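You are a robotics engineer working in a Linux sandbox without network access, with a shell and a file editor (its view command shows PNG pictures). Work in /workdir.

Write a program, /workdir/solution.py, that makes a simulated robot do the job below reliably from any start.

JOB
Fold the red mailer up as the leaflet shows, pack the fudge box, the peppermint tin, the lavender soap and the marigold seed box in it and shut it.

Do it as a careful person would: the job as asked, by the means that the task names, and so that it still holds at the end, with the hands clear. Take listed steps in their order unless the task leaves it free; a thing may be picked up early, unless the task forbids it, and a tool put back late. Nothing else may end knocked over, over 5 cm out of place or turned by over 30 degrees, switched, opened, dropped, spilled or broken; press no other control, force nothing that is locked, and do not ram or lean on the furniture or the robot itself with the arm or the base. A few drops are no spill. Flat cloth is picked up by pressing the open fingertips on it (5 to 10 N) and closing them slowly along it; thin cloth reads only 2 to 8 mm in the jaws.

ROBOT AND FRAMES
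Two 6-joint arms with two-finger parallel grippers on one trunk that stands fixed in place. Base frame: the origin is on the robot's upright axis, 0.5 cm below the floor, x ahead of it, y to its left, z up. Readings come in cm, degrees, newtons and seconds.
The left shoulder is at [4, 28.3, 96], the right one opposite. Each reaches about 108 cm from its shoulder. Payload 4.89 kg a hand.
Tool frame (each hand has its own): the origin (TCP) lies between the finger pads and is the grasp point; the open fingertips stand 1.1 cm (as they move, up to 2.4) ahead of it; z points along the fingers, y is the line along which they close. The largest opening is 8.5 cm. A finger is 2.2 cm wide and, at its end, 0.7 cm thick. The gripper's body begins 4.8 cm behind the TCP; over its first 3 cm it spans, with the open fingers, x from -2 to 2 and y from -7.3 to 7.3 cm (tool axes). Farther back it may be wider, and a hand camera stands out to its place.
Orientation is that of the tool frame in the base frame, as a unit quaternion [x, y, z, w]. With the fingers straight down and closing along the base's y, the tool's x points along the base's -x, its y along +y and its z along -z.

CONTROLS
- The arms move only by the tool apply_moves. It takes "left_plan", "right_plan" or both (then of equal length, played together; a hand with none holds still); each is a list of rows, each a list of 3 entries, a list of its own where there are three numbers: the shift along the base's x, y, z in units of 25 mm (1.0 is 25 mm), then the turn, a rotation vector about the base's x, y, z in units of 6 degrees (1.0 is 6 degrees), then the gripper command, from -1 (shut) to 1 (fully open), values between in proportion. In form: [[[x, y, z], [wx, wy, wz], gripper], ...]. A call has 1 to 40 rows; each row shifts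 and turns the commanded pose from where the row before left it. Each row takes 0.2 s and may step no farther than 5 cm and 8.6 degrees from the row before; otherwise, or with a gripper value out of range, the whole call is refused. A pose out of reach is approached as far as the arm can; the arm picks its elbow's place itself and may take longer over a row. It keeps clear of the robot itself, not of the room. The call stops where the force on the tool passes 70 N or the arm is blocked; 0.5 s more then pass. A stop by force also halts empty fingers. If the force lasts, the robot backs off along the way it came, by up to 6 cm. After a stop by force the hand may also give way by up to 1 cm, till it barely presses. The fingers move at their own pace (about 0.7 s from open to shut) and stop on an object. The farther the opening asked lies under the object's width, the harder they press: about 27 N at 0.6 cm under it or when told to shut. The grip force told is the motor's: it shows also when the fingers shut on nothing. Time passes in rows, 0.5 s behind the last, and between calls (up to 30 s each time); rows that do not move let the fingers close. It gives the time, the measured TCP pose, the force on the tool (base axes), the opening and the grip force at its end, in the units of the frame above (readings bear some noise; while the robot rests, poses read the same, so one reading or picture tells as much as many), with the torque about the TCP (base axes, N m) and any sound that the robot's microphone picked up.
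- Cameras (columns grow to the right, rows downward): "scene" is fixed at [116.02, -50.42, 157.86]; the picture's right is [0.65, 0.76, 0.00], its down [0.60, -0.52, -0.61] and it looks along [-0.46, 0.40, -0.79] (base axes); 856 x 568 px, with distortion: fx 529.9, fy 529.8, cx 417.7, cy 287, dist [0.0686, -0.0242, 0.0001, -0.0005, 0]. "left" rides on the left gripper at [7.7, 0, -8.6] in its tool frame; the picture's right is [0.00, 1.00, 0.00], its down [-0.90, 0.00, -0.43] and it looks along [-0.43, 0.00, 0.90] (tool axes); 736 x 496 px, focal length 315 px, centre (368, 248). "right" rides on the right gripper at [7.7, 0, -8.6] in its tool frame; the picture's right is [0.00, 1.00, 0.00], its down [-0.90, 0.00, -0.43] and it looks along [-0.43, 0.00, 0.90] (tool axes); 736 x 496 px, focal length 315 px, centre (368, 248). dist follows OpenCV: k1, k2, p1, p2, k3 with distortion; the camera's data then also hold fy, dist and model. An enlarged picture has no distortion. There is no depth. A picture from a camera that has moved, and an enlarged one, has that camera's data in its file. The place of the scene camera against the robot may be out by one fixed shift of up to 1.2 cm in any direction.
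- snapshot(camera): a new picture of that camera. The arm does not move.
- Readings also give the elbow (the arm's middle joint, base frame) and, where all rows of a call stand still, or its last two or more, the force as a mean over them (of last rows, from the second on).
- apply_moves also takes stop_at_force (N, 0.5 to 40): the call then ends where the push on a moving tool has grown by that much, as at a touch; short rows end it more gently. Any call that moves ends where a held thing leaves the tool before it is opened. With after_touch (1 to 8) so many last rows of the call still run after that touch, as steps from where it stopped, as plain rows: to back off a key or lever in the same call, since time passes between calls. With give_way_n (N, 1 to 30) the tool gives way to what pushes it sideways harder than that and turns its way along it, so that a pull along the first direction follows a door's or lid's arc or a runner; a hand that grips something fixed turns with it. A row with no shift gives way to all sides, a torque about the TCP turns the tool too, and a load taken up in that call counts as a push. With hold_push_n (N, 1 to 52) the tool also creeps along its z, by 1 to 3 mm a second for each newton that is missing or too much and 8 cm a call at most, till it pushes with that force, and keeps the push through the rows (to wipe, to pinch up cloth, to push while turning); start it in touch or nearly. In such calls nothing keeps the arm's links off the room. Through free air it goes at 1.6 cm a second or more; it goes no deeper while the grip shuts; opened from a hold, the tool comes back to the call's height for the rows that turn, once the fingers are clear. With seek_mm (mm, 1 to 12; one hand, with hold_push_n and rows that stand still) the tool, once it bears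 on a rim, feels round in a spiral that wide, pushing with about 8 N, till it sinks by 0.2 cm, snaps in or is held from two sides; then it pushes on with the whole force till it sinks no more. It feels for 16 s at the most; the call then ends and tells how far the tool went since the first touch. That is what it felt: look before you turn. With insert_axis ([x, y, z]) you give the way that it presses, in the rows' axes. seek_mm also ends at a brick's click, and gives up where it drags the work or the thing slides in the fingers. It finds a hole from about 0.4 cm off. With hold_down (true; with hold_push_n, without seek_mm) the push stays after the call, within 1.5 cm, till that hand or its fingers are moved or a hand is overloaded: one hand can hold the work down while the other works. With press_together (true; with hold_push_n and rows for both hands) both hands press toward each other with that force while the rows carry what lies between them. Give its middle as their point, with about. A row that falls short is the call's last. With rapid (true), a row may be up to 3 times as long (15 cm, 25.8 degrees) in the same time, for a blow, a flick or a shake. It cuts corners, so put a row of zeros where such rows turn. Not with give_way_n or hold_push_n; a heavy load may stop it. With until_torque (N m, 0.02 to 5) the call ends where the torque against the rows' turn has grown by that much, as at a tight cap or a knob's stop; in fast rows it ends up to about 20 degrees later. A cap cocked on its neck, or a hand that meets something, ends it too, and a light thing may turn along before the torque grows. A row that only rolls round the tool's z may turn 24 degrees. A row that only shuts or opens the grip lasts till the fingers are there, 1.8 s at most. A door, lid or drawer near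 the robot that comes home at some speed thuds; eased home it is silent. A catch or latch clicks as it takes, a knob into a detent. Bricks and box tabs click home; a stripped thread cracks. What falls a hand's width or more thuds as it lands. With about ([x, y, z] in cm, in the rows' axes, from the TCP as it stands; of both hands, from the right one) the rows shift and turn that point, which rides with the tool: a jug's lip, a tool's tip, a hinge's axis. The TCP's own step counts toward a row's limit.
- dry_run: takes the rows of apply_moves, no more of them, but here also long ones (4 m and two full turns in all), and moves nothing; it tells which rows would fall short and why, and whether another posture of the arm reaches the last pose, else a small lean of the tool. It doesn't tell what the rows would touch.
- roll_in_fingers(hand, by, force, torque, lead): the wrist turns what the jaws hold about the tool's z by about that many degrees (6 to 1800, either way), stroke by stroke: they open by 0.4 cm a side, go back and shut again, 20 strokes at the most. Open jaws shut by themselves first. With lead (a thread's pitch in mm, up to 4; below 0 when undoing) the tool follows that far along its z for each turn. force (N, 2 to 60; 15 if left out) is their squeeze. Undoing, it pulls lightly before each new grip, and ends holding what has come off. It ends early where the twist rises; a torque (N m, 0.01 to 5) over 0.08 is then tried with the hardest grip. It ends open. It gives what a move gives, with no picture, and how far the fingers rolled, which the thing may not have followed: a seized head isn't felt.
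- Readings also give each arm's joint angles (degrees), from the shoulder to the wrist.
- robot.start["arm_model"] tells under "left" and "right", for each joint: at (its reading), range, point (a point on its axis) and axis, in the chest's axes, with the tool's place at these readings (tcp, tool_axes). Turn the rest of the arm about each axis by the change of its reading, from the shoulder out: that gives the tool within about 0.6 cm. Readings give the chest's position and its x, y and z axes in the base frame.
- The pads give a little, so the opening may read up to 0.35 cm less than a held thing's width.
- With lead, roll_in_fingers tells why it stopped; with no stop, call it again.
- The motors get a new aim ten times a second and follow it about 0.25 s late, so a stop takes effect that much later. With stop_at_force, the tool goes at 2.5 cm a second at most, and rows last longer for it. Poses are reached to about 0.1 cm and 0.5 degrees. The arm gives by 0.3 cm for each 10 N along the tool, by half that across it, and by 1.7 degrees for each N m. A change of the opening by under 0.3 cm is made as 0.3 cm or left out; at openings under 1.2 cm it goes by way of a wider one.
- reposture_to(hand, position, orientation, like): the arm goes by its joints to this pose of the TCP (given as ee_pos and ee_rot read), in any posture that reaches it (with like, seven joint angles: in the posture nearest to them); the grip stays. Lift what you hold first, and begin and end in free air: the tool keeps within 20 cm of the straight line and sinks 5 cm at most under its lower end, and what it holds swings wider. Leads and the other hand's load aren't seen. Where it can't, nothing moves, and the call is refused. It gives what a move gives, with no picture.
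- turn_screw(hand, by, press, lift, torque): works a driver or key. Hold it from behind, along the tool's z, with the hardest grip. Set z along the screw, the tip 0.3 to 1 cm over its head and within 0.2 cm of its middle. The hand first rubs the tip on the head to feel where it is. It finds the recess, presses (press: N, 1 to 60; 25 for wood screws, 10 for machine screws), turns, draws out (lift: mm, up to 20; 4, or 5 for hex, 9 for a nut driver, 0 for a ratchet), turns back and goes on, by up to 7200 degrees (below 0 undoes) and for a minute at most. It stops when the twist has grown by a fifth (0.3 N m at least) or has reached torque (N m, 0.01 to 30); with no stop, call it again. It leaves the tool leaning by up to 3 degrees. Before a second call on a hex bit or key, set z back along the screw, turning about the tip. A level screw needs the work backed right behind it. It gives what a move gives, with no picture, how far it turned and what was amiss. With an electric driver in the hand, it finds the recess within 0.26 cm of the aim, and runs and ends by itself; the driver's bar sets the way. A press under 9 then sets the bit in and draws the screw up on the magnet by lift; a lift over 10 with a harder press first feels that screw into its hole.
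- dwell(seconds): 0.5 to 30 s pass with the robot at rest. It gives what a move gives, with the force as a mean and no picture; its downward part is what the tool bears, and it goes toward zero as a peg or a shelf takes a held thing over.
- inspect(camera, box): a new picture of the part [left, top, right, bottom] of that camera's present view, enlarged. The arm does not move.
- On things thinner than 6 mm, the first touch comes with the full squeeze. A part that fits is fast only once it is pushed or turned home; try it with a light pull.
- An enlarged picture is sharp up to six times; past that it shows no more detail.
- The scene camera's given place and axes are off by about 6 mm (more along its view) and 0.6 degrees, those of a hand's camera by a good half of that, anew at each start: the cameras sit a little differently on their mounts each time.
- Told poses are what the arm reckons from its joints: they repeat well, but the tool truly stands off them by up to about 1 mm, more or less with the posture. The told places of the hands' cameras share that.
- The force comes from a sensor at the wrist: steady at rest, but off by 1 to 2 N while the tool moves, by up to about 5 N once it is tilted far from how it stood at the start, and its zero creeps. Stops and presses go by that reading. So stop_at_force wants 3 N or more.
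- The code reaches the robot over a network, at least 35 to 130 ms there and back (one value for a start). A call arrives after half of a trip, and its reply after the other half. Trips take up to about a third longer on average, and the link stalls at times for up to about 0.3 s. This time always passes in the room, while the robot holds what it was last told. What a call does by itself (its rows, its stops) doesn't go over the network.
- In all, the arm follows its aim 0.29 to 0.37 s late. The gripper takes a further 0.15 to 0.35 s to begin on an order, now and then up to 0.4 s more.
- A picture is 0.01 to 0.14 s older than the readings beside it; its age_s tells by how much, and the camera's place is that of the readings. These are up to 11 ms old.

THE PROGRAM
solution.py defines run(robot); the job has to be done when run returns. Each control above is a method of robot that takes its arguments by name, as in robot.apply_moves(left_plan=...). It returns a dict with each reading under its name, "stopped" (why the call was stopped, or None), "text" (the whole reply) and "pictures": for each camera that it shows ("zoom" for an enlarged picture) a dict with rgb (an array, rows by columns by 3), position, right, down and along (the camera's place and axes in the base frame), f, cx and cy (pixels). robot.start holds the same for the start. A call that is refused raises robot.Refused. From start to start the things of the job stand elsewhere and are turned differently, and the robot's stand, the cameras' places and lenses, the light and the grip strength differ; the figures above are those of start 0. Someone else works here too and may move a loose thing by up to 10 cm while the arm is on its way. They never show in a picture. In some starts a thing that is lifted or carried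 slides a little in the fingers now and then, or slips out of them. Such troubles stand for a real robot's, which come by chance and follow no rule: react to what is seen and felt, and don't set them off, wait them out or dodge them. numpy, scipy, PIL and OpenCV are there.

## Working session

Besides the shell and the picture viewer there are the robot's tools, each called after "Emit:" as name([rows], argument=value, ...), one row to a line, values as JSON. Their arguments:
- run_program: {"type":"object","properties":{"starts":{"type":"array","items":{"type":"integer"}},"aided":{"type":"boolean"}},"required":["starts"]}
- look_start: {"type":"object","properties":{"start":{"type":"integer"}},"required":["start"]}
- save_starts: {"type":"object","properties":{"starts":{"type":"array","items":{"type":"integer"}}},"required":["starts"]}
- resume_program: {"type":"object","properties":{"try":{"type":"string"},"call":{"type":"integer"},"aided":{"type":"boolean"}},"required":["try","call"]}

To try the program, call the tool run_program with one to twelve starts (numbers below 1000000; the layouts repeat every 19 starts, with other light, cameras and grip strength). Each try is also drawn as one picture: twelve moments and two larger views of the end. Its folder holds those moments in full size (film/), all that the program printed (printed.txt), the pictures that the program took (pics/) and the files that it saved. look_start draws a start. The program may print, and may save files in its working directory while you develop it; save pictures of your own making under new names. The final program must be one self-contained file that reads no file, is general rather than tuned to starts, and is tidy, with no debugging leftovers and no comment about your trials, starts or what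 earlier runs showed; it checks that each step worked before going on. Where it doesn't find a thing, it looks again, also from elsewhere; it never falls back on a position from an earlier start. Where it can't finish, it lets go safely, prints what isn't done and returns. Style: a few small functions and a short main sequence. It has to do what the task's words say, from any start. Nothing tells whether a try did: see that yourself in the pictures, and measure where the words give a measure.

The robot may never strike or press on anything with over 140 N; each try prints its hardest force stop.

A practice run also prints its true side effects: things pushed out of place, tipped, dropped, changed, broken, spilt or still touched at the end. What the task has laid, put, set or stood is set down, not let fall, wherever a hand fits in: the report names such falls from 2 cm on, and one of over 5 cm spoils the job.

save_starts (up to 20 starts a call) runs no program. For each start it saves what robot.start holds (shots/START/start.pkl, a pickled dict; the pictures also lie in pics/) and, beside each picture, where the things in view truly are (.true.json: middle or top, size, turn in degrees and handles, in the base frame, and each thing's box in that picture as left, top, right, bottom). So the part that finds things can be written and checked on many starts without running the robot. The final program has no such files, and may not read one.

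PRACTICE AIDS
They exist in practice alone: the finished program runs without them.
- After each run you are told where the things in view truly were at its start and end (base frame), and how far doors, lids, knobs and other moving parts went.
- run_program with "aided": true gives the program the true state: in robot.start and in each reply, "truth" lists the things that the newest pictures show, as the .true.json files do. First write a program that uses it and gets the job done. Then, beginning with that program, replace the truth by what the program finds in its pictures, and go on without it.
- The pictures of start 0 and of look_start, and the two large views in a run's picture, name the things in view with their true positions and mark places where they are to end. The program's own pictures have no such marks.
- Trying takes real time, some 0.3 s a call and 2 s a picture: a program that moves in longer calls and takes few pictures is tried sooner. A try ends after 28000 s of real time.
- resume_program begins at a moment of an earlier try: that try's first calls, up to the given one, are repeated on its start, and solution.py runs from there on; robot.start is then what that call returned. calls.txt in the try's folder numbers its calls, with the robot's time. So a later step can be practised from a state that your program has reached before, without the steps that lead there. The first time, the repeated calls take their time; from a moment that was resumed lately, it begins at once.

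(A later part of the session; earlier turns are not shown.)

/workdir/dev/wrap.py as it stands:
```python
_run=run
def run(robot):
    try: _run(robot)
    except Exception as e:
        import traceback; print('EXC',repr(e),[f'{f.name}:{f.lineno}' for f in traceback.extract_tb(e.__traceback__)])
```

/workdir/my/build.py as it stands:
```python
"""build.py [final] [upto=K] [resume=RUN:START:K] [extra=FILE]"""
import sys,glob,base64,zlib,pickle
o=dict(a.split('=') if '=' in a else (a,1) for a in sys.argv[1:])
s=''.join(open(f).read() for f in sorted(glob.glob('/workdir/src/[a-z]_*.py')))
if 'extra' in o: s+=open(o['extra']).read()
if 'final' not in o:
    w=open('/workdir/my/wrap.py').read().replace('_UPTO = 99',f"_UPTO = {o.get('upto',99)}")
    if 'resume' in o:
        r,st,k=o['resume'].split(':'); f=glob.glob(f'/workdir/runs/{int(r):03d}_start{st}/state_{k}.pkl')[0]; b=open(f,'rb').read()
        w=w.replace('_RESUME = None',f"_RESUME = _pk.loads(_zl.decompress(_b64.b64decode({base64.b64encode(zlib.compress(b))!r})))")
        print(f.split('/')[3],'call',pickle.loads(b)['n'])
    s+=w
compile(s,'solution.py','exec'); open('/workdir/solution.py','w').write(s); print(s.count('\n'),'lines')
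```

```bash
cd /workdir; sh my/tr.sh 109 281 285 397 | grep -vE 'wait |travel|appr' | sed -E 's/ e\[/ e[/; s/[lr]\[-?[45]\.[0-9] -5\.[0-9] [56]\.[0-9]?\] //' | cut -c1-150; grep -n "def roll_side" -B22 -A52 src/g_poses.py; sed -n '/^def raise_stage/,/^def wing_stage/p' src/j_fold.py
```

```text
288 roll/pinch F[0 0 0] w6.04 e[1 0 1] -0 
289 roll/pinch F[0 0 1] w0.26 g78 e[1 0 1] -0 
290 roll/hold_at F[0 0 0] w0.26 g79 e[0 -1 1] -0 
291 roll/hold_at F[0 0 0] w0.26 g79 e[2 -1 1] -0 
294 roll/right_back F[0 0 0] w0.26 g79 r[9.1 15.6 15.5] F[4 -1 -2] w0.0 g65 e[2 -1 1] -0 
295 roll/right_back F[-1 -2 0] w0.26 g78 r[9.1 5.9 13.3] F[5 2 0] w0.0 g66 e[2 -1 2] -1 tilt1 fw=92 lbe=79 low=21 l=8
297 roll/right_back F[0 0 0] w0.26 g79 r[9.1 1.5 13.2] F[5 -2 -1] w0.0 g65 e[2 -1 1] -0 low=32 l=2
298 roll/right_back F[0 1 0] w0.26 g78 r[9.1 4.9 13.2] F[5 -2 -2] w0.0 g65 e[2 -1 1] -0 
299 roll/right_back F[-1 0 0] w0.26 g78 r[18.8 -0. 19.5] F[4 -2 -2] w0.0 g65 e[2 -1 1] -0 bw=84
302 roll/roll_side F[-1 0 0] w0.26 g79 r[13.3 -0.3 12.8] F[3 -1 -1] w4.32 e[2 -1 1] -0 rbe=89 riw=3 row=87 rwt=4
303 roll/roll_side F[-3 -1 0] w0.26 g79 r[11.8 -0.3 5.4] F[3 -3 4] w7.52 g2 e[1 -1 1] -0 riw=9 row=89 rwt=89
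305 roll/roll_side F[-1 0 0] w0.26 g79 r[9.2 -0.2 8.7] F[6 -2 -3] w6.63 g1 e[2 0 2] -0 riw=2 row=86 rwt=52
306 roll/roll_side F[0 1 0] w0.26 g78 r[8.6 -0.2 8.6] F[4 -1 0] w5.51 e[2 -1 1] -0 row=89 rwt=65
307 roll/roll_side F[2 0 0] w0.26 g79 r[8.9 -0.2 5.2] F[-2 -1 0] w3.23 g1 e[2 -2 1] -0 rfe=90 riw=63 rwt=94
308 roll/roll_side F[1 -1 4] w0.26 g78 r[8.9 -0.3 3.5] F[-2 1 -5] w1.91 g71 e[4 -1 3] -0 tilt1 riw=97 rwt=74
313 roll/roll_side F[0 0 1] w0.26 g78 r[9. -0.2 3.9] F[0 -1 -2] w2.97 e[2 -1 2] -0 tilt1 riw=97
314 roll/roll_side F[0 0 1] w0.26 g79 r[9. -0.2 11.4] F[1 -2 -1] w2.97 e[2 -1 1] -0 rbe=86 riw=63 row=52 rwt=53
317 roll/seat_tabs F[0 1 0] w0.26 g78 r[11.9 0. 7.5] F[14 -7 36] w1.55 g7 e[2 -1 1] -0 riw=21 row=48 rwt=94
318 roll/seat_tabs F[-1 0 1] w0.26 g78 r[11.2 -0. 8.3] F[6 -2 1] w1.39 e[2 -1 1] -0 rbe=90 riw=52 row=52 rwt=66
319 roll/seat_tabs F[0 0 0] w0.26 g79 r[11.2 -0. 8.6] F[6 -2 1] w1.35 e[2 -1 1] -0 rbe=84 row=49
320 roll/seat_tabs F[0 0 1] w0.26 g78 r[11.3 0. 7.7] F[8 -8 40] w1.55 g6 e[1 -1 1] -0 rbe=97 riw=25 rwt=90
321 roll/seat_tabs F[-1 0 0] w0.26 g78 r[10.9 -0. 8.7] F[5 -1 0] w1.39 e[2 -1 1] -0 rbe=86 riw=54 rwt=64
322 roll/seat_tabs F[0 0 0] w0.26 g78 r[11. -0.1 11.6] F[5 -2 -2] w1.35 e[2 -1 1] -0 rwt=55
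325 roll/seat_tabs F[-1 1 0] w0.26 g78 r[12. 0.1 7.4] F[12 -7 32] w1.55 g7 e[2 -1 1] -0 rfe=86 riw=20 row=45 rwt=96
326 roll/seat_tabs F[-1 0 1] w0.26 g78 r[11.4 0.1 8.6] F[5 -1 -1] w1.39 e[1 -1 1] -0 rfe=91 riw=53 row=48 rwt=65
327 roll/seat_tabs F[-1 0 1] w0.26 g79 r[11.5 0. 8.6] F[5 -1 0] w1.35 e[2 -1 1] -0 row=45
328 roll/seat_tabs F[-1 1 0] w0.26 g78 r[11.6 0. 7.5] F[11 -7 36] w1.55 g6 e[1 -1 1] -0 rbe=101 rfe=102 riw=21 rwt=95
329 roll/seat_tabs F[-1 0 1] w0.26 g78 r[11.1 -0. 8.6] F[5 -2 0] w1.35 e[2 -1 1] -0 rbe=86 rfe=92 riw=54 rwt=65
330 roll/seat_tabs F[0 0 0] w0.26 g79 r[11.1 -0. 11.6] F[4 -2 -2] w1.35 e[2 -1 1] -0 rwt=56
331 let_go F[-1 0 1] w0.26 g78 r[11.1 -0. 11.6] F[4 -2 -2] w3.37 e[2 -1 1] -0 
332 let_go F[0 0 0] w0.26 g78 r[15.9 -0.1 15.3] F[4 -1 -2] w3.37 e[2 -1 1] -0 bw=87
333 let_go F[0 0 0] w2.28 r[15.9 -0.1 15.3] F[4 -1 -2] w3.37 e[2 -1 1] -0 fw=90
334 let_go l[-5.9 -5.7 11.9] F[0 0 0] w2.28 r[15.9 -0.1 15.3] F[4 -1 -2] w3.37 e[2 -1 1] -0 
347 roll/pinch F[0 0 0] w6.04 e[2 -1 1] -0 
348 roll/pinch F[0 0 0] w0.26 g78 e[2 1 1] -0 
349 roll/hold_at F[0 0 0] w0.26 g78 e[1 1 1] -0 
350 roll/hold_at F[0 0 0] w0.26 g79 e[1 1 1] 0 
353 roll/right_back F[1 0 0] w0.26 g79 r[9.1 15.5 15.6] F[5 -2 -1] w0.0 g59 e[1 1 1] 0 
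354 roll/right_back F[-2 -1 0] w0.26 g78 r[9.2 5.8 13.3] F[5 1 0] w0.0 g59 e[2 0 2] 0 tilt2 low=21 l=10
356 roll/right_back F[0 0 0] w0.26 g79 r[9.2 1.4 13.3] F[5 -1 -1] w0.0 g59 e[1 1 1] 0 fw=90 low=32 l=2
357 roll/right_back F[0 0 0] w0.26 g79 r[9.1 4.8 13.3] F[5 -2 -2] w0.0 g59 e[1 1 1] 0 
358 roll/right_back F[0 0 0] w0.26 g79 r[18.9 -0.1 19.6] F[5 0 -2] w0.0 g60 e[2 0 1] 0 
361 roll/roll_side F[1 0 0] w0.26 g78 r[13.2 -0.3 12.8] F[2 -1 -1] w4.36 e[2 0 1] 0 
362 roll/roll_side F[0 1 0] w0.26 g79 r[11.8 -0.2 5.7] F[2 -3 10] w7.66 g7 e[1 1 1] 0 riw=64 row=49
364 roll/roll_side F[-1 0 0] w0.26 g78 r[9.1 -0.2 8.7] F[6 -2 -3] w6.67 g1 e[2 0 2] 0 tilt1 rbe=89 riw=54 row=87
365 roll/roll_side F[-2 0 1] w0.26 g78 r[8.5 -0.2 8.5] F[5 -1 -4] w5.51 e[2 0 2] 0 tilt1 
366 roll/roll_side F[2 0 0] w0.26 g79 r[8.8 -0.2 5.2] F[-2 -1 -1] w3.43 g1 e[2 0 1] 0 rfe=89 riw=93 rwt=62
367 roll/roll_side F[-4 -1 2] w0.26 g78 r[9.1 -0.2 3.3] F[4 0 -2] w0.92 g68 e[1 1 3] 0 tilt1 riw=109 row=90 rwt=72
369 roll/roll_side F[0 0 0] w0.26 g79 r[9. -0.2 3.9] F[0 -1 -1] w2.97 e[2 0 2] 0 riw=105 rwt=74
370 roll/roll_side F[-1 0 0] w0.26 g79 r[8.9 -0.2 11.4] F[0 -1 0] w2.97 e[2 0 1] 0 
373 roll/seat_tabs F[1 2 0] w0.26 g79 r[11.2 -0.1 7.2] F[1 -8 29] w1.52 g13 e[2 0 1] 0 riw=85 rwt=95
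374 roll/seat_tabs F[0 0 0] w0.26 g78 r[11.2 -0.1 8.5] F[4 -1 -2] w1.35 e[2 0 1] 0 
375 roll/seat_tabs F[0 2 0] w0.26 g78 r[11.1 -0.1 7.3] F[4 -8 29] w1.52 g12 e[1 1 1] 0 
376 roll/seat_tabs F[-1 0 1] w0.26 g79 r[11. -0. 8.5] F[5 -2 -3] w1.39 e[2 0 3] 0 tilt1 rwt=93
377 roll/seat_tabs F[0 1 0] w0.26 g79 r[10.9 -0.1 11.6] F[5 -1 -2] w1.35 e[2 0 2] 0 
378 roll/unpinch F[0 0 0] w3.46 r[10.9 -0. 11.6] F[5 -1 -2] w1.35 e[2 0 1] 0 
379 roll/unpinch l[-5.7 -5.6 10.9] F[0 0 0] w3.46 r[10.9 -0. 11.6] F[4 -1 -2] w1.35 e[2 0 1] 0 
389 roll/pinch r[9. -3.6 5.9] F[1 -2 -1] w3.46 e[2 -1 1] 1 
390 roll/pinch r[8.9 -3.6 5.9] F[1 -1 0] w0.96 g84 e[-1 -1 1] -0 riw=88
391 roll/hold_at r[9.5 -2.9 5.9] F[1 -2 -2] w0.96 g84 e[9 15 1] -5 
392 roll/hold_at r[8.9 -3.6 5.9] F[1 0 0] w0.96 g84 e[-1 0 1] 0 
395 roll/roll_side l[-13.2 -0.3 12.8] F[-1 0 0] w4.32 r[9. -3.6 5.9] F[0 -2 1] w0.96 g83 e[-1 0 1] 0 lbe=89 liw=4 low=86 lwt=4
396 roll/roll_side l[-12.6 -0.3 6.9] F[-3 0 2] w7.49 r[9. -3.7 5.9] F[2 -5 3] w0.96 g84 e[0 -1 1] 0 liw=6 low=90 lwt=29
397 let_go l[-12.6 -0.3 7.] F[-2 0 1] w8.51 r[9. -3.7 5.9] F[2 -2 0] w0.96 g84 e[0 -1 1] 0 lwt=25
201-
202-
203-def right_back(hand):
204-    """Nudge the back wall by its lid, from behind and from the front, till it stands just short of upright."""
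205-    s, gate = hand.side, from_side(hand.side, 17, 0, 15)
206-    hand.approach(gate)
207-    hand.go(from_side(s, 17, 15.5, 15), from_side(s, 7.3, 15.5, 14))
208-    hand.go(from_side(s, 7.3, 9, 11.7), from_side(s, 7.3, 5.85, 11.7), step=1.5)
209-    hand.wait(2)
210-    hand.go(from_side(s, 7.3, 10, 11.7), from_side(s, 17, 10, 15), gate, from_side(s, 7.3, 1.5, 11.7))
211-    hand.go(from_side(s, 7.3, 4.85, 11.7), step=0.7)
212-    hand.go(from_side(s, 7.3, 1.5, 11.7), gate.raised(3))
213-
214-
215-def raise_side(hand, angle=0):
216-    """Set a side's foot crease, so that its flap stands slanting."""
217-    flap = get_under(hand, side_flap(hand.side), angle, 0.22)
218-    hand.go(flap.push(55, 1), flap.push(65, 1.6), flap.push(75), flap.push(92), step=2)
219-    hand.wait(2)
220-    hand.go(*map(flap.push, (75, 60, 45, 35)), flap.push(35, -3), step=3)
221-
222-
223:def roll_side(hand):
224-    """Push a side upright, roll its inner half down over the ears and squeeze the two halves together."""
225-    s = hand.side
226-    hand.approach(behind_side(s, 22, 15))
227-    hand.go(behind_side(s, 20, 11.7), *(behind_side(s, angle, 11) for angle in (35, 50, 65, 80, 90)), step=2)
228-    # The first of the two top creases is set at a short lever, so that the second one later drives the tabs down.
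229-    opening = np.linspace((10.5, 11.1, 4.3, 15), (8.4, 10.3, 7.5, 35), 9)
230-    over = ((x, z, 7.5, 35) for x, z in ((9, 8), (8.2, 7.4), (7.9, 6.85), (7.9, 6.2)))
231-    hand.go(*(astride_side(s, *at) for at in (*opening, *over)), step=0.5)
232-    hand.wait(4)
233-    # While the outer finger props the wall, the inner one comes clear of the card, so that its tip straightens.
234-    anew = np.linspace((5.65, 10.2, 6.6, 52), (5.15, 8.4, 5.5, 35), 4)
235-    hand.go(astride_side(s, 8.2, 7.4, 7.5, 35), astride_side(s, *anew[0]), step=0.7)
236-    hand.go(*(astride_side(s, *at) for at in anew[1:]), step=0.5, turn=3)
237-    if hand.go(*(inner_push(s, slant) for slant in range(90, 19, -10)), step=0.5, stop_at_force=30):
238-        raise Trouble("the side's inner half caught on something")
239-    together = ((6.4, 1.5, 3.4), (6.4, 0.6, 3.4), (7.5, 0.6, 2.1), (8.3, 0.85, 1.25), (9, 0.95, 0))
240-    hand.go(*(astride_side(s, *at) for at in together), step=0.3)
241-    hand.expect(3, patience=40)
242-    hand.wait(4)
243-    hand.go(astride_side(s, 7.5, 1.5, 3))
244-    hand.go(astride_side(s, 7.5, 9, 3))
245-
246-
247-def seat_tabs(hand, spots=(8.85, 8.6)):
248-    hand.approach(top_press(hand.side, spots[0], 0).raised(2.5))
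249-    for x in spots:
250-        pose = top_press(hand.side, x, 0)
251-        hand.go(pose.raised(1), pose.raised(-1.3), step=0.7)
252-        hand.go(pose.raised(1), step=0.8)
253-    hand.go(pose.raised(4))
254-
255-
256-def fold_wing(hand):
257-    s = hand.side
258-    hand.approach(beside_wing(s, 17, 0))
259-    hand.go(beside_wing(s, 17, 11.5), beside_wing(s, 12, 11.5, 11.4))
260-    hand.go(*(wing_push(s, angle) for angle in (-15, 0, 20, 45, 70, 90)), step=1.2)
261-    hand.go(wing_push(s, 110, 7.3), wing_push(s, 125, 6.3), wing_push(s, 164, 5.85), step=0.6)
262-    hand.wait(3)
263-    hand.go(wing_push(s, 125, 6.5), wing_push(s, 105, 7.3), wing_push(s, 85), wing_push(s, 60), beside_wing(s, 17, 3),
264-            step=1.2)
265-
266-
267-def fold_tuck(hand):
268-    hand.approach(tuck_pinch(0).backed(5).opened(7))
269-    hand.go(tuck_pinch(0).opened(7))
270-    hand.go(tuck_pinch(0))
271-    hand.go(*map(tuck_pinch, np.linspace(0, 82, 13)))
272-    hand.wait(3)
273-    hand.go(*map(tuck_pinch, np.linspace(82, 48, 7)))
274-    hand.go(tuck_pinch(48).opened(3))
275-    hand.go(tuck_pinch(48).opened(3).backed(5))
def raise_stage(room, s):
    holder = hold_at(room, Needs([work(s, front_grip(-s), raise_side)], pried=(vec(23 * s, 0),)))
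    raise_side(room.hand(s), room.mailer.angles.get(("outer", s), 0))
    holder.unpinch()


def roll_stage(room, s):
    hand, angles = room.hand(s), room.mailer.angles
    rolled = {"back": 90, **{(name, s): 90 for name in ("outer", "top", "inner", "front ear", "back ear")}}
    if ("inner", s) in angles:
        measure(room, {("outer", s): 51})
        angles.update(rolled if angles["outer", s] > 75 else {})
    grip, strokes = (side_grip(-s), []) if ("inner", -s) in angles else (front_grip(-s), [right_back])
    holder = hold_at(room, Needs([work(s, grip, *strokes, roll_side, seat_tabs)]))
    if strokes:
        right_back(hand)
        angles["back"] = 88
    try:
        roll_side(hand)
        angles.update(rolled)
        seat_tabs(hand)
        if room.rig.clicks < 2:
            seat_tabs(hand, (9.1, 8.75))
        if room.rig.clicks < 2:
            raise Trouble("the tabs did not click home")
    except Trouble:
        # A side that is not locked mostly springs open and stays bent like a hook.
        angles.update({("outer", s): 51, ("top", s): 45, ("inner", s): 45})
        raise
    room.rig.clicks = 0
    holder.unpinch()


def wing_stage(room, s):
```

```bash
cd /workdir; python3 my/build.py final; python3 my/lint.py; cp solution.py /tmp/final_110.py; grep -nE "truth|open\(|pickle|print\(" solution.py; awk 'length>120' solution.py | wc -l
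```

```text
1903 lines
unused {'_', 'run'}
undefined set()
long solve_arm 25
long die_cut 26
long find_edges 27
long best_place 26
1900:            print(f"Stopped because {wrong}. Not done: {', '.join(title for title, _, _ in todo[done:])}.")
0
```

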